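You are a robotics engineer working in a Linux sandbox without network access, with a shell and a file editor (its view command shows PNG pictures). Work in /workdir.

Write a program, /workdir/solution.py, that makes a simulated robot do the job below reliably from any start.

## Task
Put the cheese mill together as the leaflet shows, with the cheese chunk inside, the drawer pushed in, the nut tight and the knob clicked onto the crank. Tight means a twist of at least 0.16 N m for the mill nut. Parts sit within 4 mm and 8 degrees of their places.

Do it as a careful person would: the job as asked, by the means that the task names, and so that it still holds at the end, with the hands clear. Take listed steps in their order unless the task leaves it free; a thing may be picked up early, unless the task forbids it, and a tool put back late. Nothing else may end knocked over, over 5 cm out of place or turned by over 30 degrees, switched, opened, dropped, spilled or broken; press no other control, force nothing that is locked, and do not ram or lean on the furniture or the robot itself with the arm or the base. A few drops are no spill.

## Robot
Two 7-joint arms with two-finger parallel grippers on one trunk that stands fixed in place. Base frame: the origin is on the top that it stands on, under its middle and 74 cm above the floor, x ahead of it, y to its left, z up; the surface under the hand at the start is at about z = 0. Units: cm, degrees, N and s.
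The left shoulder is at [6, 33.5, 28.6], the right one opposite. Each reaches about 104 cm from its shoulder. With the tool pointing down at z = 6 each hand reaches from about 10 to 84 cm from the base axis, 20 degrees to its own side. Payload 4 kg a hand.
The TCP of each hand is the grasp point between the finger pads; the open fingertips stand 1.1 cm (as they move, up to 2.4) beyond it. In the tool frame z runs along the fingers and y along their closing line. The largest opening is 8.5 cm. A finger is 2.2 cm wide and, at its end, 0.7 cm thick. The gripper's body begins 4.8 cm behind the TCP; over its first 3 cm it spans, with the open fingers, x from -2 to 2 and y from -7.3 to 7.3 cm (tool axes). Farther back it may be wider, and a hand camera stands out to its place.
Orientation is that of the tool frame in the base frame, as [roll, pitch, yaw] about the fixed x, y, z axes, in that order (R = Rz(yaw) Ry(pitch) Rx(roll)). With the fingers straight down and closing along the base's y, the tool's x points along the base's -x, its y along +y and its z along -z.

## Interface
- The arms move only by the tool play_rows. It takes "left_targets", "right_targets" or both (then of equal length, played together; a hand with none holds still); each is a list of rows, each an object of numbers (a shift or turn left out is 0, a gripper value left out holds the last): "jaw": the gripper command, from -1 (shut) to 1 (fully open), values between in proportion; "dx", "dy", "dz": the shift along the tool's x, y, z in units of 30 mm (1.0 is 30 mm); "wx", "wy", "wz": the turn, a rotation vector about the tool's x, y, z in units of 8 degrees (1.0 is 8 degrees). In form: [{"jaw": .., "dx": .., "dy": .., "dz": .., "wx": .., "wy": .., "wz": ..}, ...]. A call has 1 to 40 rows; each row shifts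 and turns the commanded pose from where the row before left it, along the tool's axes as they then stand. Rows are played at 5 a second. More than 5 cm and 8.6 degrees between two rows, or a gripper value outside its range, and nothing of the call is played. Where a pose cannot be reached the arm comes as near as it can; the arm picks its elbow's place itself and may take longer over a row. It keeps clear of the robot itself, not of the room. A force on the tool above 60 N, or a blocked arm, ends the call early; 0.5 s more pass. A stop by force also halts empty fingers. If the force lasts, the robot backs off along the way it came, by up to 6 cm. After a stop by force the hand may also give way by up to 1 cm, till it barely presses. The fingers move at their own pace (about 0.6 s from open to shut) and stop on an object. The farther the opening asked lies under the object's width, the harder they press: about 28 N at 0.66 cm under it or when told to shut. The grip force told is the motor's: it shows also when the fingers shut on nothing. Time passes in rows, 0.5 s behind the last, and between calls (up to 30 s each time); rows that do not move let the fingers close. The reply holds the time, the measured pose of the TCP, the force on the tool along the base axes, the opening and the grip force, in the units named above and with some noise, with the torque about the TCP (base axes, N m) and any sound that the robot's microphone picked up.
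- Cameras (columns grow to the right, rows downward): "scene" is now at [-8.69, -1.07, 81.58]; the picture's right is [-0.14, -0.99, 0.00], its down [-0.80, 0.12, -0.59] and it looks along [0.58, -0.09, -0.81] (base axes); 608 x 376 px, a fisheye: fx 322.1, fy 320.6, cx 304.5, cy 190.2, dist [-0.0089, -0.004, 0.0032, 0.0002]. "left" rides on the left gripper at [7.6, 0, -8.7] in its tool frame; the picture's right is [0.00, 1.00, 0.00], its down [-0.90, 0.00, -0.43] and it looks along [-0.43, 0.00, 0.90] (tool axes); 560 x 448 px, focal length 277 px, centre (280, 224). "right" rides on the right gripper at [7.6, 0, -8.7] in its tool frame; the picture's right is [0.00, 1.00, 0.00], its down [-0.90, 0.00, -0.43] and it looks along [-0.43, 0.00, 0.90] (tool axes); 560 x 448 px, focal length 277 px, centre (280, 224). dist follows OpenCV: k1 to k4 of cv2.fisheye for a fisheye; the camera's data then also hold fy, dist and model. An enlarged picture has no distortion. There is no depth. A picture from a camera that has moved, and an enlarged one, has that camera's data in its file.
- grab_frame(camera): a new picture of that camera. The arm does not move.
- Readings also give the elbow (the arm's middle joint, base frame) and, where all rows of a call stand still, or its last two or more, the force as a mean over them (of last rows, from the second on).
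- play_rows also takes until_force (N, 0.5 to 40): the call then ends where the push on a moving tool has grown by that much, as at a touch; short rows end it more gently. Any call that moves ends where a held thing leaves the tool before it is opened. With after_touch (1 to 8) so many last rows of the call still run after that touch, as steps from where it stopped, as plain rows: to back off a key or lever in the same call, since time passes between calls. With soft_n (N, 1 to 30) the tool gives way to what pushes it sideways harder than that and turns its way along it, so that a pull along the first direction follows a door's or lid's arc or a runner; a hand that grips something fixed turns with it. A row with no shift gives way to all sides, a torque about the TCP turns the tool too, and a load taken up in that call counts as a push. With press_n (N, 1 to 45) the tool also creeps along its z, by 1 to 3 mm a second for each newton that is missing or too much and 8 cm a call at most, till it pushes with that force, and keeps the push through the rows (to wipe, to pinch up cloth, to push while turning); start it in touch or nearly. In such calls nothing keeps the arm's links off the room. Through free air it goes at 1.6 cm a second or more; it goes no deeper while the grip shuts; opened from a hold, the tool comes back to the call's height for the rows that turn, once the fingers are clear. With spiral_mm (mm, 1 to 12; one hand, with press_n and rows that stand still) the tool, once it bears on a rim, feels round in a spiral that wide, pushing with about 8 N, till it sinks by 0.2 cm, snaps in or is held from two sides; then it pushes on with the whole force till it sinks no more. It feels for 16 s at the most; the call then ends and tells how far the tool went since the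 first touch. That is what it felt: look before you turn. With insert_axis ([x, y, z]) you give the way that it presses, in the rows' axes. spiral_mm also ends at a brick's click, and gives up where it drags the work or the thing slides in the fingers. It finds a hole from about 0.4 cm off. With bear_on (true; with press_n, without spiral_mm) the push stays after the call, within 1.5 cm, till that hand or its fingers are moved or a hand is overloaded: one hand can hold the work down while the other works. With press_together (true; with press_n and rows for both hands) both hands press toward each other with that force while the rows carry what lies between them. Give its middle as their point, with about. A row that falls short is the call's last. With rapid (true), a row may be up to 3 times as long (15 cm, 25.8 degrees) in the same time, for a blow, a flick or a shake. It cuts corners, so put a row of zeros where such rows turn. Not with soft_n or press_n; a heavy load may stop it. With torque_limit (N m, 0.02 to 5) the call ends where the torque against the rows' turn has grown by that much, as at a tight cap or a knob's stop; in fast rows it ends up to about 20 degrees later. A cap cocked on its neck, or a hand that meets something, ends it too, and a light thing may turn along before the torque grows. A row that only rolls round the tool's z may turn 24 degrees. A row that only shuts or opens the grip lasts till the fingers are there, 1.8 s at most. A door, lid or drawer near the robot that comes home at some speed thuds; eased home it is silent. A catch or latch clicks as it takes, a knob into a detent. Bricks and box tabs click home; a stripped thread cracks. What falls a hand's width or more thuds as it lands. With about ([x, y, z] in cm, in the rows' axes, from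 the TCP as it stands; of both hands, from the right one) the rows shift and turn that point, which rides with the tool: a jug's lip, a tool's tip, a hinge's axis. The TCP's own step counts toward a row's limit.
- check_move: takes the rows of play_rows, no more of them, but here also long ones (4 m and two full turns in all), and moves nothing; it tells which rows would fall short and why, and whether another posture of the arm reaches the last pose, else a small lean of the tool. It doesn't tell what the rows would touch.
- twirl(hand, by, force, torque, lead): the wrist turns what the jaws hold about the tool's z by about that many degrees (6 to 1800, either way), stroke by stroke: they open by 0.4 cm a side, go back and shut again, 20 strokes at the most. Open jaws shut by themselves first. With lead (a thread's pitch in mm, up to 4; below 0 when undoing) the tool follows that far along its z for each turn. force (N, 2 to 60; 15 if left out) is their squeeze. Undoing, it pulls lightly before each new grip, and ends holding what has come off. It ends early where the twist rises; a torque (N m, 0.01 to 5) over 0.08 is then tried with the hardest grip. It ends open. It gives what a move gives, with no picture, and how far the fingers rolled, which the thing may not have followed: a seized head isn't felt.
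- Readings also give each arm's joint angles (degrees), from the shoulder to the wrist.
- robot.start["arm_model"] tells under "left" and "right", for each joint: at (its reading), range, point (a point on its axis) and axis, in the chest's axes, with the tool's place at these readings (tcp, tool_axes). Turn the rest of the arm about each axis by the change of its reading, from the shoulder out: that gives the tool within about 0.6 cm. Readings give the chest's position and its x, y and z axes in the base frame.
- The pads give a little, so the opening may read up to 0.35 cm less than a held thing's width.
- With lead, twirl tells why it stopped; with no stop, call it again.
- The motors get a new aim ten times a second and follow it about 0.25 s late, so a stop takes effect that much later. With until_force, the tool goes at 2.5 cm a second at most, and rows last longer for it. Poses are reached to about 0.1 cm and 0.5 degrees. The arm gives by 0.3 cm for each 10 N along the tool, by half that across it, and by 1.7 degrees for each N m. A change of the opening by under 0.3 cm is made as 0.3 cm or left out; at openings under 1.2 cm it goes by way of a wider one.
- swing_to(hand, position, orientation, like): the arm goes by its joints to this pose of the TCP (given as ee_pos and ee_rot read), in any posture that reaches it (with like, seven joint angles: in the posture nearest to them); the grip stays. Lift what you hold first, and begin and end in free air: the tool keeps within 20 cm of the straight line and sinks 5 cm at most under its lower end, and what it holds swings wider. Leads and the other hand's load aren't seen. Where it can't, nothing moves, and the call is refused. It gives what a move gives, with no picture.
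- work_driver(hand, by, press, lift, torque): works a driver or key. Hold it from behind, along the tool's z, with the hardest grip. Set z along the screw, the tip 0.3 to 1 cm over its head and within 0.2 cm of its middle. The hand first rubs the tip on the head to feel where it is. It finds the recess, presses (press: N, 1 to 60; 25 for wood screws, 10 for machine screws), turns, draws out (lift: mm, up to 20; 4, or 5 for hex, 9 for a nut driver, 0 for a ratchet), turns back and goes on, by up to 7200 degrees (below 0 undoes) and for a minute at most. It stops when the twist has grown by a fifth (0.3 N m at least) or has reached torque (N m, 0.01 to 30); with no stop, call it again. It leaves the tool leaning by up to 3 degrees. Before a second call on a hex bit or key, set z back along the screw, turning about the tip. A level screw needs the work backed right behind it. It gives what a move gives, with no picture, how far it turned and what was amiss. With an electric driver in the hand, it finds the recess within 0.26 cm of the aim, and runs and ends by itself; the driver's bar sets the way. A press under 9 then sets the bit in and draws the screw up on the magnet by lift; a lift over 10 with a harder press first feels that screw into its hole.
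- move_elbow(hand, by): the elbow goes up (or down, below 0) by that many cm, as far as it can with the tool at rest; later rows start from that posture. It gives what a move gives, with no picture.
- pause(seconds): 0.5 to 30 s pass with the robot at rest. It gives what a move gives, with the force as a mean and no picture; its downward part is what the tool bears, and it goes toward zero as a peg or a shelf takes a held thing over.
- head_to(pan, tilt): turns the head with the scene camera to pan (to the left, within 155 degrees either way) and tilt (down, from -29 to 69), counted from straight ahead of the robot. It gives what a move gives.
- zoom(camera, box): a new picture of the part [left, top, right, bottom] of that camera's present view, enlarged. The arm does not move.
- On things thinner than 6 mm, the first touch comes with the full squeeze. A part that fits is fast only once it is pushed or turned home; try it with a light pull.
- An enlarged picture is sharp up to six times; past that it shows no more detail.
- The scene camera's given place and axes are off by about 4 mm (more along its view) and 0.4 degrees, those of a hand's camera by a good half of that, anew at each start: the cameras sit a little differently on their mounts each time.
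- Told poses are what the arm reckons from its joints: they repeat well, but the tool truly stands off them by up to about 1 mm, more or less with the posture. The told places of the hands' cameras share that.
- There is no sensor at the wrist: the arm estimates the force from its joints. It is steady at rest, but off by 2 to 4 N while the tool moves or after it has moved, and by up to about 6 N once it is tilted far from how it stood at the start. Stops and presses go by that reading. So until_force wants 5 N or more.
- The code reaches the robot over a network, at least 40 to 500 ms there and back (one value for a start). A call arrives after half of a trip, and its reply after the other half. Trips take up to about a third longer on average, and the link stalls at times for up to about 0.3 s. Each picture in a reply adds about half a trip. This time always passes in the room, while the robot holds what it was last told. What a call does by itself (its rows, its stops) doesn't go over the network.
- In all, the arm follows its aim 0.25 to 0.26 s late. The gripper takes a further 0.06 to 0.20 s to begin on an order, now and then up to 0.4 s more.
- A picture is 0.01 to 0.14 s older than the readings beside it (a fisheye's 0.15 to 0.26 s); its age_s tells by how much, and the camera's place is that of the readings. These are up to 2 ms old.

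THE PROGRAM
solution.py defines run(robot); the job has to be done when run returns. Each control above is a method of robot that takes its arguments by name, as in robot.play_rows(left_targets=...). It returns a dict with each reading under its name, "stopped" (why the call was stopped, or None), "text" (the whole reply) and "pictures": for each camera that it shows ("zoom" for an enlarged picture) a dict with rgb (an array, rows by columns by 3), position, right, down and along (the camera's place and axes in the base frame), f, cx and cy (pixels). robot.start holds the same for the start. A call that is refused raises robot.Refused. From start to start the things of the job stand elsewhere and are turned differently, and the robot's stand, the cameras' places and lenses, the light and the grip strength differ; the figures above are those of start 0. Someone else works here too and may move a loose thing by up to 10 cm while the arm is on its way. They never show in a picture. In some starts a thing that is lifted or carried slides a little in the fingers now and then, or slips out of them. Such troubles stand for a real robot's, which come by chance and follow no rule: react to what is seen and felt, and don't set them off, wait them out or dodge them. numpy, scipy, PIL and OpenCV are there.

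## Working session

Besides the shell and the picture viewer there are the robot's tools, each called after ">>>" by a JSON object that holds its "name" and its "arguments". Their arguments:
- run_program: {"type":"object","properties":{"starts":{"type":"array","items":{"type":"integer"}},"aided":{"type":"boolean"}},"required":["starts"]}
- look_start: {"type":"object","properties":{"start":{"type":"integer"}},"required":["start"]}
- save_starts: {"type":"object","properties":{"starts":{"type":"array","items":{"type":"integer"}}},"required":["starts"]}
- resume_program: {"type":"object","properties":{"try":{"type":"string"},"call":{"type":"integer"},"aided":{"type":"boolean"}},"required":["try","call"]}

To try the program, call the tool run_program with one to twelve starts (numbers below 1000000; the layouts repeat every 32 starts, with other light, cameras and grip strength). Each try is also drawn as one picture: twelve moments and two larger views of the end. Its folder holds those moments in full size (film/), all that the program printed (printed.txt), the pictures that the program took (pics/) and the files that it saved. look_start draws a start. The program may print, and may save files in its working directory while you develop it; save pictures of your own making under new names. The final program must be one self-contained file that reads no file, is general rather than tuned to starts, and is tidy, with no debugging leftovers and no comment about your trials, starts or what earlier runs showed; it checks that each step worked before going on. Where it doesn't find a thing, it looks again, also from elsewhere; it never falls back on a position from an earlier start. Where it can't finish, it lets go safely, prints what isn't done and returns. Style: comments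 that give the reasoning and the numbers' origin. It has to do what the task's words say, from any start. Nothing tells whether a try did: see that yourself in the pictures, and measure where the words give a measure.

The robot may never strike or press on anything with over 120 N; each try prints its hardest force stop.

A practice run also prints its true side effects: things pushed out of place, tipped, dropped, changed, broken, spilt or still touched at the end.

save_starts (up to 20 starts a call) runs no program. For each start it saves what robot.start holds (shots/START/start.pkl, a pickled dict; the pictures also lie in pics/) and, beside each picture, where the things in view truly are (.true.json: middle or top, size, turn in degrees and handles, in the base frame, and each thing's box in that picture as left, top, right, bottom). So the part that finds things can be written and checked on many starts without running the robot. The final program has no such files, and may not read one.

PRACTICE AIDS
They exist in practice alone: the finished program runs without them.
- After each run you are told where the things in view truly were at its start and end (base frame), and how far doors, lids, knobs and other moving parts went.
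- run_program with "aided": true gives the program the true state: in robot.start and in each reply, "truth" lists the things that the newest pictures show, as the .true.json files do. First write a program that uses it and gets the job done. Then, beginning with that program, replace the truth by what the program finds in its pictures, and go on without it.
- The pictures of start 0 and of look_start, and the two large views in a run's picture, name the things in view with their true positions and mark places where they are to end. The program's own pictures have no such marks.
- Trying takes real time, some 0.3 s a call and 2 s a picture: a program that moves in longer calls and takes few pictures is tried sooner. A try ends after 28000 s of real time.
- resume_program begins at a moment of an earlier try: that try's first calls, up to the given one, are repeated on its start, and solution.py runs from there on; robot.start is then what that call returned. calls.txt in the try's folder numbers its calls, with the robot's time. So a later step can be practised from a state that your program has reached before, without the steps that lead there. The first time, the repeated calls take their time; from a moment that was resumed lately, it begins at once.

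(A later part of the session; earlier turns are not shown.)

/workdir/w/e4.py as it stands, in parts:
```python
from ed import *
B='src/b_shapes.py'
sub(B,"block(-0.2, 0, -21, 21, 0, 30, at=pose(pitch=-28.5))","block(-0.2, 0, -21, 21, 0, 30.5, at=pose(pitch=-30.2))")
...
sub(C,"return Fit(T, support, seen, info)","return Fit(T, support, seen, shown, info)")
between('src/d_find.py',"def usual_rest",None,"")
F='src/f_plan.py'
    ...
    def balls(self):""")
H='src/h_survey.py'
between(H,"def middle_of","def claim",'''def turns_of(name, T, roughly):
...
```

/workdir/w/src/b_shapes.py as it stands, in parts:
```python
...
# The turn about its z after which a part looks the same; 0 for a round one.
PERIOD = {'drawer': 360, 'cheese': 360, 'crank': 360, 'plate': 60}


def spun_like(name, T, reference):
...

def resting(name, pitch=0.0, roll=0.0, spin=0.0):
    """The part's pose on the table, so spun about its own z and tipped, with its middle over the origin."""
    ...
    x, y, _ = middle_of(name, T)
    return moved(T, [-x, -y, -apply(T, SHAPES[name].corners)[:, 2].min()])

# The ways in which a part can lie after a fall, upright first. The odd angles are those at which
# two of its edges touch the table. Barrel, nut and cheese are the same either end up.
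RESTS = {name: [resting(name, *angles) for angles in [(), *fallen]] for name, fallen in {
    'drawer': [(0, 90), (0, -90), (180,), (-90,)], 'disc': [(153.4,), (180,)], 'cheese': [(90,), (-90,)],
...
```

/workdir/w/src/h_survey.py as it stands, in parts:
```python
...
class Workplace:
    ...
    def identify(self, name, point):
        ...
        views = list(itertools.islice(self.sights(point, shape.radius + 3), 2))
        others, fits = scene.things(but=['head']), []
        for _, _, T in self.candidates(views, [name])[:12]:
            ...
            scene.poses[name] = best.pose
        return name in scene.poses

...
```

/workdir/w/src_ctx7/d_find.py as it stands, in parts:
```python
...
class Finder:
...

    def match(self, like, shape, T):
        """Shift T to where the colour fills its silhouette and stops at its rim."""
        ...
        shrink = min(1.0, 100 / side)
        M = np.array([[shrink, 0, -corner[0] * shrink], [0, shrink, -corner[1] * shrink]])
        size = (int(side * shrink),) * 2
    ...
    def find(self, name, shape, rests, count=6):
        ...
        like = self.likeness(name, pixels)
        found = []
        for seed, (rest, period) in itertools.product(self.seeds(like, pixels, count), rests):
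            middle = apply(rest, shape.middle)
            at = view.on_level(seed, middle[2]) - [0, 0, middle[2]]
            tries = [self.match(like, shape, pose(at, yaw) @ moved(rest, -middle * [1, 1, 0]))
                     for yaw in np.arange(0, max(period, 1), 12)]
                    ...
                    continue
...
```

```bash
cd /workdir/w; cat > e6.py <<'E'
from ed import *
between('src/d_find.py',"    def match(self, like, shape, T):","        M = np.array",'''    def match(self, like, shape, T, slack):
        """Shift T, by up to `slack`, to where the colour fills its silhouette and stops at its rim."""
        middle = apply(T, shape.middle)
        centre, scale = self.view.project(middle), self.view.scale(middle)
        edge = int(slack * scale)
        side = int(2.8 * shape.radius * scale + 12) + 2 * edge
        corner = np.round(centre - side / 2).astype(int)
        if side > 3 * self.view.size.max():
            return -1.0, T
        shrink = min(1.0, 70 / (side - 2 * edge))
''')
sub('src/d_find.py',"""moved(rest, -middle * [1, 1, 0]))
""","""moved(rest, -middle * [1, 1, 0]), slack)
""")
sub('src/d_find.py',"self.match(like, shape, T)\n","self.match(like, shape, T, slack)\n")
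sub('src/d_find.py',"""        found = []
        for seed, (rest""","""        found, slack = [], 0.6 * shape.radius
        for seed, (rest""")
sub('src/d_find.py',"""        return sorted(found, key=lambda f: -f[0])
""",'''        return sorted(found, key=lambda f: -f[0])


def attitudes(name):
    """A part's rests at every 15 degrees of turn, and all else that it can lean in, 20 degrees apart."""
    rests = [pose(yaw=yaw) @ R for R in RESTS[name] for yaw in range(0, max(period_of(name, R), 1), 15)]
    return rests + [pose(yaw=yaw) @ resting(name, pitch, 0, spin)
                    for pitch in range(15, 90 if name in REVERSIBLE else 180, 20)
                    for yaw in np.linspace(0, 360, int(18 * np.sin(np.radians(pitch)) + 2), endpoint=False)
                    for spin in range(0, PERIOD.get(name, 1), 20)]


def crossing(eyes, points):
    """The point nearest to the sight lines from the eyes through the points, and how far they miss it."""
    across_lines = np.array([np.eye(3) - np.outer(d, d) for d in unit(np.subtract(points, eyes))])
    point = np.linalg.lstsq(np.vstack(across_lines), np.hstack([A @ e for A, e in zip(across_lines, eyes)]),
                            rcond=None)[0]
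    return point, max(np.linalg.norm(A @ (point - e)) for A, e in zip(across_lines, eyes))


def fit_fallen(views, name, near, table, others):
    """Fit a part that lies within 3 cm of a point, at rest or leaning on something, in two close
    views. Its silhouettes pick out the likely attitudes, and its edges decide between them."""
    shape, finders, likes, starts, fits = SHAPES[name], [Finder(view, table, others) for view in views], [], [], []
    for finder in finders:
        # Close up, glare bleaches a part, so all that is neither table nor a known thing counts, too.
        likes.append(np.maximum(finder.likeness(name, shape.radius * finder.view.scale(near)),
                                0.7 * finder.free * (1 - finder.green)))
    for R in attitudes(name):
        T = moved(R, near * [1, 1, 0])
        scores, shifted = zip(*(finder.match(like, shape, T, 3) for finder, like in zip(finders, likes)))
        point, miss = crossing([view.eye for view in views], [middle_of(name, U) for U in shifted])
        T = moved(T, point - middle_of(name, T))
        starts.append((np.mean(scores) - 0.2 * miss - 0.1 * abs(lowest(name, T)), T))
    for _, T in sorted(starts, key=lambda s: -s[0])[:30]:
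        loose = looseness(T, height=1, tip=15, turn=15)
        fit = refine(views, shape, refine(views, shape, T, loose, 0.8, others).pose, loose, 0.3, others)
        rest = settled(name, fit.pose, rests_like(name, fit.pose)[0])
        at_rest = refine(views, shape, rest, looseness(rest, tip=1), 0.3, others)
        fit = at_rest if at_rest.support > fit.support - 0.05 else fit
        # It can be neither inside the table or another thing, nor in the air.
        gap = min(other.distance(U, apply(fit.pose, shape.points)).min() for other, U in others)
        if lowest(name, fit.pose) > -0.4 and gap > -0.8 and min(lowest(name, fit.pose), gap) < 0.5 and fit.seen > 0.4:
            fits.append(fit)
    return likeliest(fits)
''')
sub('src/b_shapes.py',"""def resting(name""",'''def lowest(name, T):
    return apply(T, SHAPES[name].corners)[:, 2].min()


def resting(name''')
sub('src/b_shapes.py',"-apply(T, SHAPES[name].corners)[:, 2].min()])","-lowest(name, T)])")
sub('src/b_shapes.py',"""# two of its edges touch the table. Barrel, nut and cheese are the same either end up.
""","""# two of its edges touch the table.
""")
sub('src/b_shapes.py',"""'plate': 60}
""","""'plate': 60}
REVERSIBLE = ('cheese', 'barrel', 'nut')    # the same either end up
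""")
between('src/h_survey.py',"        others, fits = scene.things(but=['head']), []","        return name in scene.poses",'''        fit = len(views) == 2 and fit_fallen(views, name, point, scene.table, scene.things(but=['head']))
        if fit and fit.support > SURE + 0.05:
            scene.poses[name] = fit.pose
''')
E
python3 e6.py; sh build.sh; cat > t42.py <<'E'
from vw import *
cases=CASES if len(sys.argv)<2 else [a.split(':') for a in sys.argv[1:]]
fs=[]
for run,tag in cases:
    W,n,vs=case(run,tag); sc=W.scene; t0=time.time()
    near,_=crossing([v.eye for v in vs],[v.eye+v.rays(v.size/2) for v in vs])
    f=fit_fallen(vs,n,near,sc.table,sc.things(but=['head']))
    print(run,tag,len(attitudes(n)),f and f'sup {f.support:.2f} lean {lean(f.pose):.0f} low {lowest(n,f.pose):.2f} at {middle_of(n,f.pose)}',round(time.time()-t0,1),flush=True)
    for k,v in enumerate(vs): fs.append(f'/tmp/{run[4:]}_{tag}_{k}.png'); Image.fromarray(draw(v,[(SHAPES[n],f.pose)] if f else [])).save(fs[-1])
os.system('python3 mont.py /tmp/m.png 4 0.55 '+' '.join(fs))
E
OMP_NUM_THREADS=1 python3 t42.py
```

```text
   fit1 fit_fallen plate sup 0.31 seen 1.00 [38.32 10.06 0.77] [3.2 12.7 36.0] moved [0.15 -0.04 -0.22] 7.5deg
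   fit2 fit_fallen plate sup 0.36 seen 1.00 [38.33 10.08 0.85] [1.7 12.8 31.0] moved [0.01 0.02 0.08] 4.9deg
   fit3 fit_fallen plate sup 0.09 seen 1.00 [38.88 10.28 0.00] [-0.2 0.2 21.4] moved [-0.13 -0.08 0.00] 9.4deg
   fit4 fit_fallen plate sup 0.38 seen 1.00 [38.34 10.09 0.86] [-5.9 9.6 -6.6] moved [0.16 -0.01 -0.13] 9.5deg
   fit5 fit_fallen plate sup 0.39 seen 1.00 [38.33 10.08 0.86] [-7.0 9.6 -9.8] moved [-0.01 -0.01 -0.01] 3.2deg
   fit6 fit_fallen plate sup 0.07 seen 1.00 [38.81 10.31 -0.00] [0.0 0.0 -10.3] moved [-0.13 -0.08 -0.00] 1.1deg
   fit7 fit_fallen plate sup 0.41 seen 1.00 [38.34 10.09 0.87] [-2.9 11.8 14.5] moved [0.16 -0.01 -0.12] 9.4deg
   fit8 fit_fallen plate sup 0.44 seen 1.00 [38.33 10.08 0.85] [-3.8 11.7 11.6] moved [-0.01 -0.01 -0.02] 2.8deg
   fit9 fit_fallen plate sup 0.11 seen 1.00 [38.78 10.31 -0.01] [-0.2 0.3 12.6] moved [-0.16 -0.12 -0.01] 0.8deg
   fit10 fit_fallen plate sup 0.35 seen 1.00 [38.42 10.07 0.89] [2.1 9.9 124.3] moved [0.14 0.16 0.26] 6.7deg
   fit11 fit_fallen plate sup 0.37 seen 1.00 [38.43 10.06 1.04] [4.2 9.4 129.4] moved [0.01 -0.01 0.15] 5.2deg
   fit12 fit_fallen plate sup 0.16 seen 1.00 [38.22 10.48 0.00] [0.4 0.5 130.2] moved [-0.06 -0.16 0.00] 1.3deg
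   fit13 fit_fallen plate sup 0.23 seen 0.99 [38.29 10.02 0.13] [3.7 12.5 -35.5] moved [0.03 -0.17 -0.92] 4.7deg
   fit14 fit_fallen plate sup 0.26 seen 0.99 [38.27 10.02 0.00] [4.7 12.7 -35.0] moved [-0.02 -0.00 -0.13] 1.0deg
   fit15 fit_fallen plate sup 0.10 seen 0.97 [38.53 9.52 0.00] [-0.5 0.6 -35.7] moved [-0.19 0.13 0.00] 0.8deg
   fit16 fit_fallen plate sup 0.26 seen 0.99 [38.29 10.01 0.12] [-2.3 13.5 -60.0] moved [0.03 -0.18 -0.94] 2.7deg
   fit17 fit_fallen plate sup 0.27 seen 0.99 [38.27 10.01 0.06] [-2.8 13.5 -61.8] moved [-0.02 -0.01 -0.06] 1.7deg
   fit18 fit_fallen plate sup 0.09 seen 0.97 [38.69 9.44 0.00] [-0.1 0.3 -64.1] moved [-0.09 0.04 0.00] 2.7deg
   fit19 fit_fallen plate sup 0.33 seen 1.00 [38.31 10.07 0.74] [-5.3 10.8 56.5] moved [0.31 0.20 0.15] 7.0deg
   fit20 fit_fallen plate sup 0.34 seen 1.00 [38.30 10.10 0.79] [-5.4 10.7 54.5] moved [-0.01 0.03 0.04] 2.0deg
   fit21 fit_fallen plate sup 0.12 seen 1.00 [38.34 10.68 0.01] [-0.2 0.1 52.7] moved [-0.06 -0.09 0.01] 2.3deg
   fit22 fit_fallen plate sup 0.31 seen 1.00 [38.30 10.06 0.74] [4.5 9.7 97.5] moved [0.31 0.19 0.15] 6.0deg
   fit23 fit_fallen plate sup 0.36 seen 1.00 [38.20 9.99 0.57] [3.8 9.9 91.5] moved [-0.10 -0.08 -0.17] 6.0deg
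   fit24 fit_fallen plate sup 0.16 seen 1.00 [38.32 10.41 0.00] [-0.2 0.9 91.3] moved [-0.09 -0.15 0.00] 1.0deg
   fit25 fit_fallen plate sup 0.22 seen 0.99 [38.29 10.02 0.11] [7.1 11.1 -20.7] moved [0.03 -0.17 -0.94] 2.8deg
   fit26 fit_fallen plate sup 0.26 seen 0.99 [38.26 10.02 -0.00] [7.1 11.1 -19.4] moved [-0.03 -0.01 -0.11] 1.3deg
   fit27 fit_fallen plate sup 0.09 seen 0.97 [38.67 9.44 -0.00] [-0.2 0.1 -22.0] moved [-0.06 0.02 -0.00] 1.9deg
   fit28 fit_fallen plate sup 0.34 seen 1.00 [38.35 10.08 0.79] [0.0 11.5 79.7] moved [0.35 0.21 0.20] 5.7deg
   fit29 fit_fallen plate sup 0.40 seen 1.00 [38.34 10.09 0.86] [0.2 11.8 79.9] moved [-0.00 0.01 0.07] 0.4deg
   fit30 fit_fallen plate sup 0.13 seen 1.00 [38.36 10.61 0.00] [-0.2 0.3 80.5] moved [-0.12 -0.14 0.00] 0.7deg
   fit31 fit_fallen plate sup 0.34 seen 1.00 [38.22 10.00 0.70] [8.0 3.1 -142.0] moved [-0.11 -0.01 -0.18] 9.0deg
   fit32 fit_fallen plate sup 0.42 seen 1.00 [38.16 9.95 0.57] [7.5 0.4 -141.5] moved [-0.06 -0.05 -0.13] 2.7deg
   fit33 fit_fallen plate sup 0.24 seen 0.98 [38.00 10.04 0.00] [0.7 -0.5 -139.2] moved [0.12 -0.23 0.00] 2.4deg
   fit34 fit_fallen plate sup 0.29 seen 1.00 [38.34 10.06 0.73] [6.0 8.4 143.2] moved [0.20 0.34 0.53] 6.2deg
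   fit35 fit_fallen plate sup 0.68 seen 1.00 [38.14 9.92 0.48] [9.5 2.8 160.4] moved [-0.20 -0.13 -0.25] 18.0deg
   fit36 fit_fallen plate sup 0.18 seen 1.00 [38.11 10.25 0.00] [0.5 0.2 160.5] moved [-0.06 -0.24 0.00] 0.6deg
   fit37 fit_fallen plate sup 0.58 seen 1.00 [38.15 9.93 0.51] [9.2 5.3 161.0] moved [0.01 0.21 0.32] 6.1deg
   fit38 fit_fallen plate sup 0.72 seen 1.00 [38.13 9.92 0.46] [9.5 2.8 160.4] moved [-0.01 -0.01 -0.05] 2.6deg
   fit39 fit_fallen plate sup 0.19 seen 1.00 [38.11 10.26 0.00] [0.5 0.2 160.7] moved [-0.06 -0.23 0.00] 0.8deg
   fit40 fit_fallen plate sup 0.29 seen 1.00 [38.37 10.07 0.54] [-5.2 -0.4 8.6] moved [0.14 -0.07 -0.18] 8.2deg
   fit41 fit_fallen plate sup 0.31 seen 1.00 [38.39 10.09 0.76] [-5.2 0.4 6.4] moved [0.02 0.01 0.22] 2.4deg
   fit42 fit_fallen plate sup 0.24 seen 1.00 [38.26 10.13 0.01] [-0.6 0.1 8.5] moved [-0.12 -0.26 0.01] 2.2deg
   fit43 fit_fallen plate sup 0.31 seen 1.00 [38.39 10.09 0.73] [-5.3 2.1 36.2] moved [0.16 -0.05 0.00] 10.4deg
   fit44 fit_fallen plate sup 0.38 seen 1.00 [38.30 10.06 0.93] [-5.9 3.5 32.7] moved [-0.09 -0.03 0.20] 3.8deg
   fit45 fit_fallen plate sup 0.19 seen 1.00 [38.22 10.22 0.00] [-0.7 0.3 36.6] moved [-0.06 -0.23 0.00] 3.7deg
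   fit46 fit_fallen plate sup 0.25 seen 1.00 [38.35 10.09 0.39] [-3.3 -0.5 25.7] moved [0.12 -0.05 -0.34] 5.4deg
   fit47 fit_fallen plate sup 0.34 seen 1.00 [38.37 10.06 0.56] [-6.5 -0.3 21.0] moved [0.03 -0.03 0.18] 5.7deg
   fit48 fit_fallen plate sup 0.21 seen 1.00 [38.14 10.16 -0.01] [-1.0 -0.1 20.8] moved [-0.08 -0.24 -0.01] 1.0deg
   fit49 fit_fallen plate sup 0.30 seen 1.00 [38.38 10.07 0.62] [-4.7 -0.4 -9.1] moved [0.15 -0.07 -0.11] 10.3deg
   fit50 fit_fallen plate sup 0.34 seen 1.00 [38.40 10.11 1.02] [-6.0 0.8 -10.0] moved [0.02 0.04 0.40] 2.0deg
   fit51 fit_fallen plate sup 0.17 seen 1.00 [38.34 10.31 -0.01] [-0.9 -0.2 -16.7] moved [-0.16 -0.14 -0.01] 6.9deg
   fit52 fit_fallen plate sup 0.30 seen 1.00 [38.13 9.95 0.51] [4.9 35.2 40.1] moved [0.11 0.07 -0.64] 8.3deg
   fit53 fit_fallen plate sup 0.30 seen 1.00 [38.07 9.89 0.36] [6.4 35.0 44.2] moved [-0.06 -0.06 -0.15] 3.5deg
   fit54 fit_fallen plate sup 0.05 seen 1.00 [39.54 10.92 0.00] [0.1 0.4 41.3] moved [-0.13 -0.02 0.00] 1.0deg
   fit55 fit_fallen plate sup 0.28 seen 1.00 [38.13 9.95 0.44] [11.5 29.8 47.8] moved [0.10 0.07 -0.71] 6.1deg
   fit56 fit_fallen plate sup 0.30 seen 1.00 [38.13 9.93 0.45] [10.8 30.1 46.6] moved [-0.00 -0.02 0.00] 1.1deg
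   fit57 fit_fallen plate sup 0.06 seen 1.00 [39.63 10.72 -0.00] [0.1 -0.4 47.8] moved [-0.06 0.03 -0.00] 4.1deg
   fit58 fit_fallen plate sup 0.26 seen 1.00 [38.11 9.96 0.45] [25.0 21.7 76.6] moved [0.09 0.08 -0.70] 4.4deg
   fit59 fit_fallen plate sup 0.29 seen 1.00 [38.09 9.93 0.41] [24.0 23.2 73.9] moved [-0.02 -0.04 -0.04] 2.9deg
   fit60 fit_fallen plate sup 0.06 seen 1.00 [39.73 10.62 -0.00] [-0.0 -0.1 71.4] moved [0.02 -0.07 -0.00] 2.5deg
   fit61 fit_fallen plate sup 0.28 seen 1.00 [38.24 10.06 0.72] [1.0 7.2 166.7] moved [-0.10 0.07 0.05] 15.6deg
   fit62 fit_fallen plate sup 0.42 seen 1.00 [38.17 9.95 0.53] [3.0 6.8 159.4] moved [-0.08 -0.11 -0.19] 7.9deg
   fit63 fit_fallen plate sup 0.27 seen 0.98 [37.97 9.99 -0.00] [1.1 0.4 160.0] moved [0.11 -0.25 -0.00] 1.4deg
   fit64 fit_fallen plate sup 0.24 seen 1.00 [38.30 10.09 0.66] [6.7 8.4 -167.0] moved [-0.05 0.11 -0.01] 9.9deg
   fit65 fit_fallen plate sup 0.34 seen 1.00 [38.20 9.95 0.54] [8.2 7.8 -171.4] moved [-0.10 -0.14 -0.12] 4.8deg
   fit66 fit_fallen plate sup 0.16 seen 1.00 [37.88 10.23 0.00] [0.3 0.1 -167.8] moved [0.20 -0.12 0.00] 4.2deg
   fit67 fit_fallen plate sup 0.17 seen 0.98 [37.87 10.03 0.09] [27.1 21.6 54.2] moved [-0.17 -0.06 -1.09] 9.0deg
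   fit68 fit_fallen plate sup 0.25 seen 0.97 [37.73 9.93 -0.27] [29.8 21.5 57.5] moved [-0.14 -0.10 -0.37] 3.4deg
   fit69 fit_fallen plate sup 0.05 seen 1.00 [39.62 9.90 -0.00] [-0.1 0.2 52.2] moved [-0.05 -0.03 -0.00] 0.6deg
   fit70 fit_fallen plate sup 0.22 seen 0.97 [37.78 9.97 -0.09] [-2.1 35.8 -1.6] moved [-0.25 -0.12 -1.28] 1.9deg
   fit71 fit_fallen plate sup 0.25 seen 0.97 [37.71 9.93 -0.36] [-3.0 36.9 -4.1] moved [-0.08 -0.04 -0.27] 2.4deg
   fit72 fit_fallen plate sup 0.05 seen 1.00 [39.60 9.97 0.00] [0.1 0.2 -3.2] moved [-0.09 0.01 0.00] 0.2deg
   fit73 fit_fallen plate sup 0.26 seen 0.97 [37.80 9.98 -0.06] [10.7 35.5 21.4] moved [-0.24 -0.11 -1.24] 3.8deg
   fit74 fit_fallen plate sup 0.24 seen 0.97 [37.74 9.95 -0.27] [9.7 36.5 19.1] moved [-0.06 -0.02 -0.22] 2.1deg
   fit75 fit_fallen plate sup 0.06 seen 1.00 [39.59 10.02 0.00] [0.1 0.1 13.6] moved [-0.16 -0.04 0.00] 2.3deg
   fit76 fit_fallen plate sup 0.31 seen 1.00 [38.25 10.01 0.54] [8.7 24.5 79.2] moved [0.22 0.18 -0.42] 9.5deg
   fit77 fit_fallen plate sup 0.35 seen 1.00 [38.23 10.01 0.53] [8.2 22.4 79.4] moved [-0.02 0.00 -0.01] 2.2deg
   fit78 fit_fallen plate sup 0.06 seen 1.00 [38.84 11.07 -0.01] [0.1 -0.0 78.4] moved [-0.08 -0.07 -0.01] 0.7deg
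   fit79 fit_fallen plate sup 0.31 seen 1.00 [38.29 10.05 0.70] [20.8 23.7 105.9] moved [0.26 0.23 -0.26] 4.3deg
   fit80 fit_fallen plate sup 0.30 seen 1.00 [38.27 10.05 0.69] [20.3 24.0 105.0] moved [-0.02 0.00 -0.01] 0.9deg
   fit81 fit_fallen plate sup 0.07 seen 1.00 [38.97 11.68 -0.00] [0.4 -0.0 95.6] moved [-0.08 0.11 -0.00] 5.0deg
   fit82 fit_fallen plate sup 0.29 seen 1.00 [38.29 10.04 0.67] [1.8 30.5 62.7] moved [0.26 0.21 -0.29] 5.0deg
   fit83 fit_fallen plate sup 0.28 seen 1.00 [38.25 10.04 0.61] [1.9 27.8 63.5] moved [-0.04 -0.00 -0.06] 2.8deg
   fit84 fit_fallen plate sup 0.07 seen 1.00 [39.18 11.47 -0.00] [0.0 0.2 61.3] moved [0.15 0.11 -0.00] 1.8deg
   fit85 fit_fallen plate sup 0.17 seen 1.00 [38.07 10.08 0.12] [1.0 28.9 -26.9] moved [0.01 -0.15 -1.15] 6.7deg
   fit86 fit_fallen plate sup 0.18 seen 1.00 [37.93 10.07 -0.27] [2.5 29.0 -23.4] moved [-0.14 -0.01 -0.39] 3.0deg
   fit87 fit_fallen plate sup 0.07 seen 0.98 [39.31 9.30 -0.00] [-0.0 0.1 -23.4] moved [-0.02 -0.01 -0.00] 0.6deg
   fit88 fit_fallen plate sup 0.20 seen 1.00 [37.92 10.11 -0.21] [21.1 20.1 16.9] moved [-0.14 -0.12 -1.48] 7.1deg
   fit89 fit_fallen plate sup 0.22 seen 1.00 [37.83 10.11 -0.59] [20.7 20.6 14.8] moved [-0.10 -0.00 -0.39] 2.1deg
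   fit90 fit_fallen plate sup 0.10 seen 0.98 [39.19 9.18 0.00] [0.0 -0.3 13.0] moved [0.02 -0.08 0.00] 2.0deg
027_start2 4plate 376 sup 0.72 lean 10 low -0.08 at [38.16 10.49  3.71] 7.4
   fit91 fit_fallen plate sup 0.11 seen 1.00 [74.93 0.50 2.29] [25.9 45.5 -21.5] moved [0.09 0.34 -0.01] 10.0deg
   fit92 fit_fallen plate sup 0.12 seen 1.00 [74.89 0.51 2.11] [27.6 44.4 -19.3] moved [-0.04 0.01 -0.19] 1.9deg
   fit93 fit_fallen plate sup 0.06 seen 1.00 [76.35 -1.68 -0.00] [0.1 0.1 -30.0] moved [0.03 -0.06 -0.00] 0.8deg
   fit94 fit_fallen plate sup 0.45 seen 1.00 [77.08 2.03 2.84] [-151.2 60.2 112.1] moved [0.06 0.24 0.46] 15.3deg
   fit95 fit_fallen plate sup 0.46 seen 1.00 [77.08 2.08 2.79] [-149.7 60.7 113.8] moved [-0.00 0.05 -0.05] 1.0deg
   fit96 fit_fallen plate sup 0.12 seen 1.00 [76.25 2.17 3.19] [127.8 53.9 39.0] moved [0.16 -0.01 -0.00] 1.9deg
   fit97 fit_fallen plate sup 0.28 seen 1.00 [77.11 2.09 2.50] [135.2 54.2 30.0] moved [-0.19 0.27 0.48] 8.2deg
   fit98 fit_fallen plate sup 0.29 seen 1.00 [77.11 2.11 2.49] [135.3 53.7 30.0] moved [0.00 0.02 -0.00] 0.5deg
   fit99 fit_fallen plate sup 0.26 seen 1.00 [77.14 2.21 3.20] [128.1 54.1 23.6] moved [0.07 0.01 0.00] 0.6deg
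   fit100 fit_fallen plate sup 0.09 seen 1.00 [76.96 -0.58 3.32] [19.1 55.0 -161.2] moved [0.22 -0.00 1.32] 10.3deg
   fit101 fit_fallen plate sup 0.11 seen 1.00 [77.01 -0.60 3.41] [23.9 52.8 -156.7] moved [0.05 -0.01 0.09] 3.6deg
   fit102 fit_fallen plate sup 0.16 seen 0.91 [77.27 -0.67 3.20] [128.8 53.8 -64.1] moved [-0.06 0.04 0.00] 0.7deg
   fit103 fit_fallen plate sup 0.15 seen 1.00 [75.74 1.96 3.21] [153.9 58.4 63.5] moved [-0.06 0.42 0.25] 6.9deg
   fit104 fit_fallen plate sup 0.18 seen 1.00 [75.78 2.02 3.28] [152.5 59.7 61.7] moved [0.04 0.06 0.07] 1.6deg
   fit105 fit_fallen plate sup 0.12 seen 1.00 [75.44 2.07 3.19] [128.6 53.6 41.5] moved [-0.01 -0.05 -0.00] 0.5deg
   fit106 fit_fallen plate sup 0.09 seen 0.94 [72.55 0.74 3.16] [137.9 54.7 82.7] moved [-0.41 0.19 -0.15] 6.5deg
   fit107 fit_fallen plate sup 0.10 seen 0.94 [72.56 0.75 3.16] [139.3 55.4 84.1] moved [0.00 0.00 -0.00] 1.1deg
   fit108 fit_fallen plate sup 0.08 seen 0.95 [72.30 0.67 3.19] [128.0 53.8 75.4] moved [-0.10 -0.07 -0.00] 0.5deg
   fit109 fit_fallen plate sup 0.10 seen 1.00 [76.08 0.33 2.80] [14.3 31.9 -53.6] moved [-0.13 0.11 1.12] 12.0deg
   fit110 fit_fallen plate sup 0.14 seen 1.00 [76.17 0.32 2.93] [17.9 29.7 -47.5] moved [0.09 -0.01 0.14] 5.7deg
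   fit111 fit_fallen plate sup 0.07 seen 1.00 [76.51 -1.58 -0.00] [0.1 -0.0 -57.6] moved [0.04 -0.07 -0.00] 5.3deg
   fit112 fit_fallen plate sup 0.21 seen 0.96 [74.33 0.53 -1.45] [5.0 5.3 -1.4] moved [-0.69 0.38 -0.63] 7.4deg
   fit113 fit_fallen plate sup 0.23 seen 0.96 [74.28 0.53 -1.66] [4.9 5.4 -1.1] moved [-0.05 -0.00 -0.20] 0.4deg
   fit114 fit_fallen plate sup 0.13 seen 0.96 [74.57 0.21 -0.00] [0.0 -0.3 4.9] moved [-0.01 -0.03 -0.00] 6.2deg
   fit115 fit_fallen plate sup 0.21 seen 0.94 [74.32 0.55 -1.50] [7.7 5.0 20.9] moved [-0.69 0.40 -0.68] 10.7deg
   fit116 fit_fallen plate sup 0.23 seen 0.95 [74.27 0.55 -1.68] [8.1 5.2 22.6] moved [-0.04 0.00 -0.18] 1.7deg
   fit117 fit_fallen plate sup 0.13 seen 0.96 [74.61 0.22 -0.00] [0.1 0.1 19.3] moved [-0.11 -0.01 -0.00] 2.9deg
   fit118 fit_fallen plate sup 0.19 seen 0.95 [74.35 0.53 -1.40] [7.5 3.1 29.1] moved [-0.67 0.38 -0.58] 8.1deg
   fit119 fit_fallen plate sup 0.23 seen 0.95 [74.27 0.52 -1.63] [7.6 3.5 28.2] moved [-0.08 -0.00 -0.23] 1.1deg
   fit120 fit_fallen plate sup 0.15 seen 0.96 [74.60 0.21 -0.00] [0.0 0.1 30.6] moved [-0.06 -0.02 -0.00] 2.6deg
   fit121 fit_fallen plate sup 0.20 seen 0.96 [74.31 0.50 -1.46] [6.8 0.7 44.7] moved [-0.70 0.35 -0.64] 6.8deg
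   fit122 fit_fallen plate sup 0.22 seen 0.95 [74.25 0.55 -1.77] [7.3 0.1 46.3] moved [-0.06 0.05 -0.31] 1.8deg
   fit123 fit_fallen plate sup 0.13 seen 0.96 [74.53 0.22 -0.01] [-0.4 -0.2 49.2] moved [-0.03 -0.04 -0.01] 2.9deg
   fit124 fit_fallen plate sup 0.12 seen 1.00 [75.03 -1.43 3.39] [-179.4 62.9 -142.3] moved [0.19 -0.03 0.57] 3.5deg
   fit125 fit_fallen plate sup 0.15 seen 1.00 [75.06 -1.45 3.52] [177.3 62.7 -145.7] moved [0.03 -0.01 0.13] 1.6deg
   fit126 fit_fallen plate sup 0.09 seen 1.00 [75.31 -1.97 3.19] [128.0 53.7 170.6] moved [-0.08 0.03 -0.00] 0.9deg
   fit127 fit_fallen plate sup 0.09 seen 1.00 [74.99 -1.97 2.95] [132.3 44.4 175.0] moved [-0.45 0.19 -0.26] 7.7deg
   fit128 fit_fallen plate sup 0.10 seen 1.00 [74.94 -1.95 2.75] [132.4 44.0 174.8] moved [-0.05 0.02 -0.20] 0.5deg
   fit129 fit_fallen plate sup 0.09 seen 1.00 [74.57 -1.91 3.19] [127.7 53.9 170.0] moved [-0.12 0.09 -0.00] 1.3deg
   fit130 fit_fallen plate sup 0.08 seen 1.00 [75.70 -2.57 2.96] [141.9 56.0 -159.9] moved [0.16 -0.25 -0.52] 3.5deg
   fit131 fit_fallen plate sup 0.09 seen 1.00 [75.78 -2.58 2.84] [140.2 53.7 -160.7] moved [0.09 -0.01 -0.12] 2.6deg
   fit132 fit_fallen plate sup 0.10 seen 1.00 [75.70 -2.74 3.19] [128.3 53.7 -172.5] moved [-0.12 -0.00 0.00] 2.2deg
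   fit133 fit_fallen plate sup 0.15 seen 1.00 [77.76 2.62 2.77] [-163.1 80.1 92.0] moved [-0.33 0.43 0.56] 10.3deg
< truncated lines 135-417 >
...] 10.4deg
   fit414 fit_fallen disc sup 0.25 seen 0.77 [29.35 20.70 1.59] [-179.5 -0.1 173.0] moved [0.17 0.13 -0.01] 0.5deg
   fit415 fit_fallen disc sup 0.46 seen 0.70 [29.23 20.61 1.31] [-166.7 -14.8 176.2] moved [-0.17 0.07 0.93] 24.0deg
   fit416 fit_fallen disc sup 0.69 seen 0.87 [29.55 20.73 1.92] [-162.0 -27.9 171.0] moved [0.32 0.12 0.61] 14.2deg
   fit417 fit_fallen disc sup 0.25 seen 0.77 [29.32 20.67 1.59] [-179.7 -0.1 174.9] moved [0.17 0.12 -0.01] 0.7deg
   fit418 fit_fallen disc sup 0.58 seen 0.87 [29.53 20.73 1.92] [-159.7 25.5 66.3] moved [0.00 0.14 1.34] 28.3deg
   fit419 fit_fallen disc sup 0.86 seen 0.93 [29.59 20.76 2.00] [-156.9 25.6 68.7] moved [0.06 0.03 0.08] 2.8deg
   fit420 fit_fallen disc sup 0.51 seen 0.76 [29.34 20.76 1.79] [-179.9 26.4 54.0] moved [-0.02 -0.12 -0.00] 4.5deg
   fit421 fit_fallen disc sup 0.84 seen 0.94 [29.59 20.76 2.00] [166.8 31.7 -0.2] moved [-0.21 0.06 0.82] 14.1deg
   fit422 fit_fallen disc sup 0.85 seen 0.92 [29.59 20.76 1.99] [164.7 30.7 -4.2] moved [-0.00 -0.00 -0.01] 3.5deg
   fit423 fit_fallen disc sup 0.51 seen 0.78 [29.45 20.67 1.78] [179.6 27.4 17.6] moved [-0.09 0.08 -0.01] 14.6deg
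   fit424 fit_fallen disc sup 0.85 seen 0.94 [29.59 20.76 2.00] [-176.1 33.8 31.1] moved [-0.22 0.10 1.17] 8.0deg
   fit425 fit_fallen disc sup 0.84 seen 0.92 [29.59 20.76 2.00] [-173.9 33.5 35.0] moved [-0.00 -0.00 -0.00] 3.3deg
   fit426 fit_fallen disc sup 0.59 seen 0.78 [29.42 20.68 1.78] [-180.0 27.4 27.2] moved [-0.06 -0.09 -0.01] 4.8deg
   fit427 fit_fallen disc sup 0.83 seen 0.93 [29.59 20.75 1.98] [-161.4 29.2 58.5] moved [-0.09 -0.04 1.15] 19.5deg
   fit428 fit_fallen disc sup 0.85 seen 0.93 [29.59 20.76 2.00] [-160.5 28.3 60.9] moved [-0.00 0.01 0.01] 2.3deg
   fit429 fit_fallen disc sup 0.54 seen 0.75 [29.36 20.73 1.77] [-179.8 26.6 43.7] moved [-0.04 -0.13 -0.02] 8.1deg
   fit430 fit_fallen disc sup 0.38 seen 0.79 [29.19 20.05 -0.30] [-177.4 23.2 135.4] moved [-0.05 -0.46 -0.37] 4.2deg
   fit431 fit_fallen disc sup 0.38 seen 0.79 [29.19 19.99 -0.42] [-176.7 24.8 136.8] moved [-0.01 -0.06 -0.12] 2.0deg
   fit432 fit_fallen disc sup 0.10 seen 0.76 [29.09 19.87 1.79] [-180.0 26.6 135.2] moved [-0.06 -0.11 -0.00] 0.2deg
   fit433 fit_fallen disc sup 0.83 seen 0.93 [29.59 20.76 1.99] [-168.8 32.5 44.1] moved [-0.14 0.02 1.36] 13.0deg
   fit434 fit_fallen disc sup 0.85 seen 0.93 [29.59 20.76 2.00] [-171.1 32.9 40.3] moved [-0.00 0.00 0.00] 3.3deg
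   fit435 fit_fallen disc sup 0.54 seen 0.77 [29.41 20.68 1.77] [-179.8 27.3 29.4] moved [-0.06 -0.10 -0.02] 6.5deg
   fit436 fit_fallen disc sup 0.11 seen 1.00 [30.81 20.87 2.95] [177.1 63.2 -3.2] moved [-0.08 -0.14 -0.07] 2.3deg
   fit437 fit_fallen disc sup 0.16 seen 1.00 [30.78 20.72 2.86] [167.4 60.6 -13.2] moved [-0.03 -0.15 -0.09] 5.4deg
   fit438 fit_fallen disc sup 0.10 seen 0.84 [30.48 20.60 1.78] [-180.0 26.5 -5.1] moved [0.05 -0.08 -0.01] 1.1deg
   fit439 fit_fallen disc sup 0.23 seen 1.00 [29.97 20.92 2.63] [172.3 40.3 -2.3] moved [-0.30 0.11 0.49] 7.9deg
   fit440 fit_fallen disc sup 0.84 seen 0.93 [29.59 20.76 2.00] [166.7 31.6 -0.4] moved [-0.38 -0.16 -0.64] 11.2deg
   fit441 fit_fallen disc sup 0.56 seen 0.78 [29.45 20.67 1.78] [179.7 27.4 19.5] moved [-0.09 0.06 -0.01] 13.5deg
   fit442 fit_fallen disc sup 0.34 seen 0.79 [29.21 20.01 -0.39] [-171.8 23.9 150.5] moved [0.03 -0.22 -0.06] 8.5deg
   fit443 fit_fallen disc sup 0.39 seen 0.79 [29.19 19.98 -0.43] [-170.1 23.5 152.4] moved [-0.02 -0.03 -0.04] 2.0deg
   fit444 fit_fallen disc sup 0.10 seen 0.77 [29.12 19.83 1.79] [-180.0 26.7 145.0] moved [0.02 -0.07 -0.01] 3.2deg
   fit445 fit_fallen disc sup 0.42 seen 0.86 [29.11 20.58 0.87] [-14.7 9.2 -60.6] moved [-0.24 -0.09 0.85] 15.7deg
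   fit446 fit_fallen disc sup 0.46 seen 0.86 [29.18 20.58 1.11] [-19.2 5.4 -59.6] moved [0.07 -0.01 0.24] 6.1deg
   fit447 fit_fallen disc sup 0.17 seen 0.88 [29.29 20.58 -0.01] [0.0 -0.0 -59.6] moved [-0.16 -0.07 -0.01] 1.0deg
   fit448 fit_fallen disc sup 0.50 seen 0.69 [29.30 20.63 1.47] [156.8 -0.1 -58.8] moved [-0.21 0.15 1.09] 23.9deg
   fit449 fit_fallen disc sup 0.76 seen 0.89 [29.57 20.74 1.96] [147.0 4.7 -58.2] moved [0.27 0.11 0.49] 11.0deg
   fit450 fit_fallen disc sup 0.24 seen 0.77 [29.33 20.69 1.59] [179.6 -0.2 -56.6] moved [0.16 0.13 -0.01] 0.5deg
027_start6 3disc 142 sup 0.88 lean 34 low -0.18 at [29.91 20.9   2.52] 5.5
   fit451 fit_fallen crank sup 0.04 seen 0.63 [66.88 -26.28 8.49] [-52.8 69.1 60.4] moved [-0.01 0.03 0.03] 4.5deg
   fit452 fit_fallen crank sup 0.04 seen 0.66 [66.86 -26.32 8.57] [-50.3 75.3 62.3] moved [-0.02 -0.04 0.08] 6.2deg
   fit453 fit_fallen crank sup 0.01 seen 0.72 [64.70 -26.97 1.44] [-90.0 6.0 32.0] moved [0.16 0.22 0.00] 1.6deg
   fit454 fit_fallen crank sup 0.24 seen 0.99 [68.84 -22.23 2.01] [-104.7 15.2 178.5] moved [-0.11 0.56 0.05] 12.4deg
   fit455 fit_fallen crank sup 0.26 seen 0.99 [68.83 -22.10 2.04] [-110.0 17.1 178.7] moved [-0.02 0.13 0.03] 5.6deg
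   fit456 fit_fallen crank sup 0.11 seen 1.00 [68.99 -21.77 1.44] [-90.0 6.0 -177.6] moved [0.01 0.05 -0.00] 0.4deg
   fit457 fit_fallen crank sup 0.12 seen 0.71 [67.01 -25.46 7.68] [-146.3 63.7 128.8] moved [0.19 -0.36 -0.87] 11.1deg
   fit458 fit_fallen crank sup 0.27 seen 0.65 [67.00 -25.46 7.67] [-146.3 63.7 128.6] moved [-0.01 -0.00 -0.01] 0.3deg
   fit459 fit_fallen crank sup 0.03 seen 1.00 [69.70 -24.98 1.44] [-90.0 6.0 165.2] moved [0.19 0.03 0.00] 1.8deg
   fit460 fit_fallen crank sup 0.04 seen 0.69 [62.90 -24.86 4.14] [-141.9 -58.4 -15.0] moved [-0.22 -0.07 -0.06] 7.4deg
   fit461 fit_fallen crank sup 0.04 seen 0.70 [62.65 -24.83 4.19] [-134.6 -56.0 -13.1] moved [-0.26 0.03 0.05] 9.3deg
   fit462 fit_fallen crank sup 0.04 seen 0.73 [61.82 -25.21 1.17] [-180.0 -6.0 12.1] moved [-0.04 0.29 -0.00] 1.5deg
   fit463 fit_fallen crank sup 0.03 seen 0.72 [67.37 -23.84 2.08] [-50.1 -65.7 -113.1] moved [0.03 -0.32 -0.18] 5.0deg
   fit464 fit_fallen crank sup 0.05 seen 0.76 [67.44 -23.92 2.01] [-50.2 -66.4 -115.2] moved [0.07 -0.08 -0.07] 2.3deg
   fit465 fit_fallen crank sup 0.02 seen 0.76 [70.57 -23.49 -0.00] [0.0 0.0 -151.5] moved [-0.03 -0.25 -0.00] 2.2deg
   fit466 fit_fallen crank sup 0.09 seen 0.68 [62.75 -24.67 5.32] [-51.2 -41.2 -16.3] moved [-0.17 0.64 0.40] 15.2deg
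   fit467 fit_fallen crank sup 0.22 seen 0.61 [62.67 -24.64 5.26] [-60.7 -40.7 -18.0] moved [-0.08 0.03 -0.06] 10.8deg
   fit468 fit_fallen crank sup 0.04 seen 0.61 [61.52 -24.78 1.44] [-90.0 6.0 -6.9] moved [-0.12 0.22 0.00] 1.4deg
   fit469 fit_fallen crank sup 0.05 seen 0.60 [66.72 -23.89 2.29] [-50.9 -68.3 -90.2] moved [0.26 -0.21 -0.16] 3.6deg
   fit470 fit_fallen crank sup 0.06 seen 0.57 [66.83 -23.89 2.34] [-50.3 -68.4 -88.7] moved [0.12 -0.00 0.05] 2.1deg
   fit471 fit_fallen crank sup 0.02 seen 0.74 [69.27 -21.72 0.00] [-0.0 -0.0 -126.6] moved [-0.15 0.08 0.00] 2.5deg
   fit472 fit_fallen crank sup 0.07 seen 0.69 [63.13 -25.46 5.31] [-97.6 -51.7 -13.3] moved [0.29 0.19 0.03] 5.2deg
   fit473 fit_fallen crank sup 0.10 seen 0.68 [63.13 -25.35 5.26] [-91.7 -50.6 -14.7] moved [-0.00 0.11 -0.04] 4.9deg
   fit474 fit_fallen crank sup 0.03 seen 1.00 [62.06 -24.81 1.44] [-90.0 6.0 -13.8] moved [0.05 0.20 0.00] 1.7deg
   fit475 fit_fallen crank sup 0.08 seen 0.55 [65.58 -22.96 3.00] [-107.3 -68.2 -83.2] moved [0.13 0.64 0.37] 9.5deg
   fit476 fit_fallen crank sup 0.08 seen 0.55 [65.76 -22.94 2.98] [-103.5 -68.2 -87.1] moved [0.18 0.02 -0.02] 1.5deg
   fit477 fit_fallen crank sup 0.01 seen 0.61 [66.13 -20.76 1.44] [-90.0 6.0 -97.7] moved [-0.02 0.21 -0.00] 1.8deg
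   fit478 fit_fallen crank sup 0.41 seen 0.77 [66.78 -25.71 8.29] [-166.2 67.7 106.8] moved [0.23 -0.28 -0.78] 8.5deg
   fit479 fit_fallen crank sup 0.22 seen 0.72 [66.78 -25.70 8.26] [-161.0 67.0 112.5] moved [-0.00 0.01 -0.02] 2.3deg
   fit480 fit_fallen crank sup 0.01 seen 0.89 [67.00 -28.59 1.17] [-180.0 -6.0 101.5] moved [0.07 0.12 -0.00] 1.2deg
   fit481 fit_fallen crank sup 0.13 seen 0.55 [63.13 -24.48 4.05] [-82.6 -51.3 -27.8] moved [0.19 0.11 -0.30] 14.9deg
   fit482 fit_fallen crank sup 0.15 seen 0.55 [63.37 -24.38 4.02] [-73.4 -52.8 -29.6] moved [0.23 0.10 -0.03] 7.9deg
   fit483 fit_fallen crank sup 0.03 seen 1.00 [61.90 -23.90 1.44] [-90.0 6.0 -19.4] moved [-0.07 0.22 0.00] 2.7deg
   fit484 fit_fallen crank sup 0.47 seen 0.63 [66.47 -25.96 8.89] [-48.1 56.5 38.7] moved [0.01 0.31 -0.23] 10.1deg
   fit485 fit_fallen crank sup 0.30 seen 0.54 [66.50 -25.92 8.80] [-48.1 56.4 38.7] moved [0.03 0.03 -0.09] 0.1deg
   fit486 fit_fallen crank sup 0.01 seen 0.61 [65.00 -25.50 1.44] [-90.0 6.0 14.2] moved [0.05 0.12 0.00] 0.3deg
   fit487 fit_fallen crank sup 0.11 seen 0.53 [65.95 -23.74 3.18] [-30.0 -64.4 -62.7] moved [0.19 0.38 -0.05] 27.4deg
   fit488 fit_fallen crank sup 0.24 seen 0.46 [65.88 -23.80 3.40] [-24.4 -66.1 -61.6] moved [-0.07 -0.05 0.22] 6.7deg
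   fit489 fit_fallen crank sup 0.01 seen 0.72 [65.70 -20.83 -0.00] [0.0 0.0 -78.5] moved [-0.08 0.05 -0.00] 0.9deg
   fit490 fit_fallen crank sup 0.40 seen 0.72 [66.33 -26.14 9.34] [56.3 48.3 155.4] moved [-0.21 0.53 0.16] 16.8deg
   fit491 fit_fallen crank sup 0.23 seen 0.68 [66.28 -26.16 9.38] [56.9 47.4 156.3] moved [-0.05 -0.02 0.05] 1.1deg
   fit492 fit_fallen crank sup 0.03 seen 0.33 [67.36 -25.66 1.44] [90.0 6.0 173.6] moved [0.03 0.10 0.00] 1.0deg
   fit493 fit_fallen crank sup 0.05 seen 0.78 [64.44 -25.48 4.15] [-122.4 -73.9 -21.3] moved [0.06 -0.50 0.09] 7.2deg
   fit494 fit_fallen crank sup 0.05 seen 0.78 [64.47 -25.49 4.14] [-122.3 -74.2 -21.6] moved [0.03 -0.00 -0.01] 0.4deg
   fit495 fit_fallen crank sup 0.02 seen 0.84 [63.05 -26.92 1.18] [180.0 -6.0 26.3] moved [0.05 -0.26 0.00] 1.6deg
   fit496 fit_fallen crank sup 0.08 seen 0.79 [64.17 -25.06 5.12] [-52.5 -58.8 -26.9] moved [-0.32 0.20 0.36] 7.2deg
   fit497 fit_fallen crank sup 0.12 seen 0.75 [63.76 -24.82 5.30] [-50.6 -54.0 -27.0] moved [-0.41 0.24 0.18] 5.1deg
   fit498 fit_fallen crank sup 0.02 seen 0.75 [63.46 -22.21 -0.00] [0.0 0.0 -54.2] moved [0.00 -0.05 -0.00] 0.1deg
   fit499 fit_fallen crank sup 0.11 seen 0.78 [67.04 -26.59 9.96] [68.9 54.1 148.5] moved [0.49 -0.06 0.29] 26.0deg
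   fit500 fit_fallen crank sup 0.24 seen 0.74 [67.26 -26.41 9.98] [53.6 54.6 147.8] moved [0.21 0.18 0.02] 14.8deg
   fit501 fit_fallen crank sup 0.01 seen 1.00 [68.70 -26.14 1.44] [90.0 6.0 169.1] moved [0.02 -0.04 -0.00] 0.6deg
   fit502 fit_fallen crank sup 0.04 seen 0.75 [63.19 -25.02 7.08] [-58.2 25.8 -21.3] moved [-0.17 0.27 -0.07] 13.7deg
   fit503 fit_fallen crank sup 0.09 seen 0.74 [63.14 -24.72 6.91] [-49.7 26.3 -23.8] moved [-0.05 0.30 -0.16] 9.9deg
   fit504 fit_fallen crank sup 0.02 seen 0.55 [63.18 -24.15 1.44] [-90.0 6.0 -36.2] moved [0.01 0.08 0.00] 0.6deg
   fit505 fit_fallen crank sup 0.04 seen 0.64 [64.87 -24.54 2.97] [-103.6 -73.2 -61.9] moved [0.15 -0.22 -0.47] 5.2deg
   fit506 fit_fallen crank sup 0.04 seen 0.65 [64.99 -24.59 2.94] [-102.0 -74.3 -64.4] moved [0.12 -0.04 -0.03] 1.5deg
   fit507 fit_fallen crank sup 0.01 seen 0.62 [64.32 -22.08 1.44] [-90.0 6.0 -73.9] moved [-0.12 0.23 -0.00] 0.7deg
   fit508 fit_fallen crank sup 0.40 seen 0.71 [66.45 -24.99 9.25] [134.4 58.2 41.6] moved [-0.21 0.42 -0.31] 11.5deg
   fit509 fit_fallen crank sup 0.43 seen 0.70 [66.46 -24.96 9.18] [134.3 58.1 41.6] moved [0.02 0.03 -0.07] 0.1deg
   fit510 fit_fallen crank sup 0.03 seen 0.65 [64.32 -24.28 1.44] [90.0 6.0 13.6] moved [-0.07 0.32 0.00] 0.9deg
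   fit511 fit_fallen crank sup 0.05 seen 0.77 [66.63 -25.62 8.58] [-131.2 56.7 134.3] moved [-0.04 0.16 -0.83] 7.5deg
   fit512 fit_fallen crank sup 0.06 seen 0.78 [66.73 -25.64 8.45] [-131.2 52.5 139.7] moved [0.10 -0.02 -0.12] 6.9deg
   fit513 fit_fallen crank sup 0.02 seen 1.00 [68.95 -25.34 1.44] [-90.0 6.0 162.6] moved [0.43 -0.04 0.00] 0.3deg
   fit514 fit_fallen crank sup 0.07 seen 0.59 [63.58 -22.73 3.94] [132.3 -41.2 -36.9] moved [-0.27 0.03 0.30] 6.8deg
   fit515 fit_fallen crank sup 0.08 seen 0.60 [63.35 -22.79 4.10] [133.1 -40.1 -35.1] moved [-0.22 -0.06 0.16] 2.6deg
   fit516 fit_fallen crank sup 0.03 seen 0.46 [63.41 -22.27 1.17] [-180.0 -6.0 -55.3] moved [-0.02 0.02 -0.00] 0.0deg
   fit517 fit_fallen crank sup 0.32 seen 0.88 [63.01 -25.56 5.31] [-107.2 -49.2 -5.1] moved [0.36 0.14 -0.27] 18.2deg
   fit518 fit_fallen crank sup 0.19 seen 0.85 [63.08 -25.58 5.33] [-107.5 -50.3 -4.6] moved [0.07 -0.02 0.01] 1.1deg
   fit519 fit_fallen crank sup 0.00 seen 0.63 [62.09 -25.07 1.44] [-90.0 6.0 -12.0] moved [0.02 0.04 0.00] 0.1deg
   fit520 fit_fallen crank sup 0.04 seen 0.51 [68.49 -22.10 2.02] [-115.1 9.9 -73.4] moved [0.30 0.33 0.20] 1.2deg
   fit521 fit_fallen crank sup 0.03 seen 0.51 [68.49 -22.10 2.01] [-114.9 9.9 -73.8] moved [0.00 0.00 -0.01] 0.5deg
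   fit522 fit_fallen crank sup 0.02 seen 0.49 [68.25 -22.01 1.44] [-90.0 6.0 -68.8] moved [0.05 0.13 -0.00] 1.6deg
   fit523 fit_fallen crank sup 0.22 seen 0.62 [64.91 -24.12 4.14] [-35.8 -62.9 -49.0] moved [0.08 0.38 0.09] 16.8deg
   fit524 fit_fallen crank sup 0.21 seen 0.62 [64.92 -24.12 4.14] [-35.6 -62.9 -49.1] moved [0.01 0.00 -0.00] 0.1deg
   fit525 fit_fallen crank sup 0.03 seen 0.74 [64.95 -21.48 0.00] [-0.0 -0.0 -70.4] moved [0.13 -0.22 0.00] 1.0deg
   fit526 fit_fallen crank sup 0.12 seen 0.77 [66.33 -25.00 9.60] [141.7 54.3 50.0] moved [-0.15 0.41 -0.07] 8.6deg
   fit527 fit_fallen crank sup 0.12 seen 0.76 [66.35 -24.96 9.51] [141.4 54.3 49.9] moved [0.02 0.04 -0.09] 0.2deg
   fit528 fit_fallen crank sup 0.02 seen 0.61 [64.14 -24.63 1.44] [90.0 6.0 21.7] moved [-0.12 -0.06 -0.00] 1.4deg
   fit529 fit_fallen crank sup 0.13 seen 0.61 [67.09 -26.48 7.45] [-20.2 65.7 65.2] moved [0.60 -0.31 -0.98] 21.0deg
   fit530 fit_fallen crank sup 0.17 seen 0.53 [67.28 -26.47 7.44] [-24.8 66.1 65.0] moved [0.19 0.01 -0.01] 4.5deg
   fit531 fit_fallen crank sup 0.00 seen 0.69 [67.34 -27.62 0.00] [0.0 -0.0 81.2] moved [0.01 -0.00 0.00] 0.1deg
   fit532 fit_fallen crank sup 0.38 seen 0.88 [62.28 -25.25 5.65] [-103.0 -30.6 -11.6] moved [-0.26 -0.66 0.47] 34.1deg
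   fit533 fit_fallen crank sup 0.39 seen 0.88 [62.24 -25.24 5.63] [-102.9 -30.6 -11.6] moved [-0.03 0.01 -0.02] 0.0deg
   fit534 fit_fallen crank sup 0.03 seen 1.00 [61.93 -24.80 1.44] [-90.0 6.0 -11.8] moved [0.02 0.23 0.00] 2.8deg
   fit535 fit_fallen crank sup 0.12 seen 0.56 [66.23 -23.01 4.47] [176.4 -64.5 -82.9] moved [-0.22 0.14 0.22] 6.3deg
   fit536 fit_fallen crank sup 0.11 seen 0.57 [66.26 -23.05 4.57] [177.1 -64.5 -83.9] moved [0.03 -0.04 0.10] 0.5deg
   fit537 fit_fallen crank sup 0.04 seen 0.47 [66.20 -21.71 1.18] [180.0 -6.0 -87.6] moved [-0.01 0.25 0.00] 1.8deg
   fit538 fit_fallen crank sup 0.06 seen 0.60 [66.28 -25.98 7.73] [-19.7 61.7 31.4] moved [-0.09 0.40 -0.36] 12.6deg
   fit539 fit_fallen crank sup 0.06 seen 0.54 [66.26 -26.05 7.69] [-25.3 61.9 29.3] moved [-0.02 -0.07 -0.03] 3.9deg
   fit540 fit_fallen crank sup 0.02 seen 0.66 [65.81 -26.77 -0.00] [0.0 0.0 46.1] moved [0.08 0.11 -0.00] 1.5deg
027_start6 7crank 2184 sup 0.27 lean 112 low 0.28 at [ 66.12 -25.2    4.38] 16.8
```

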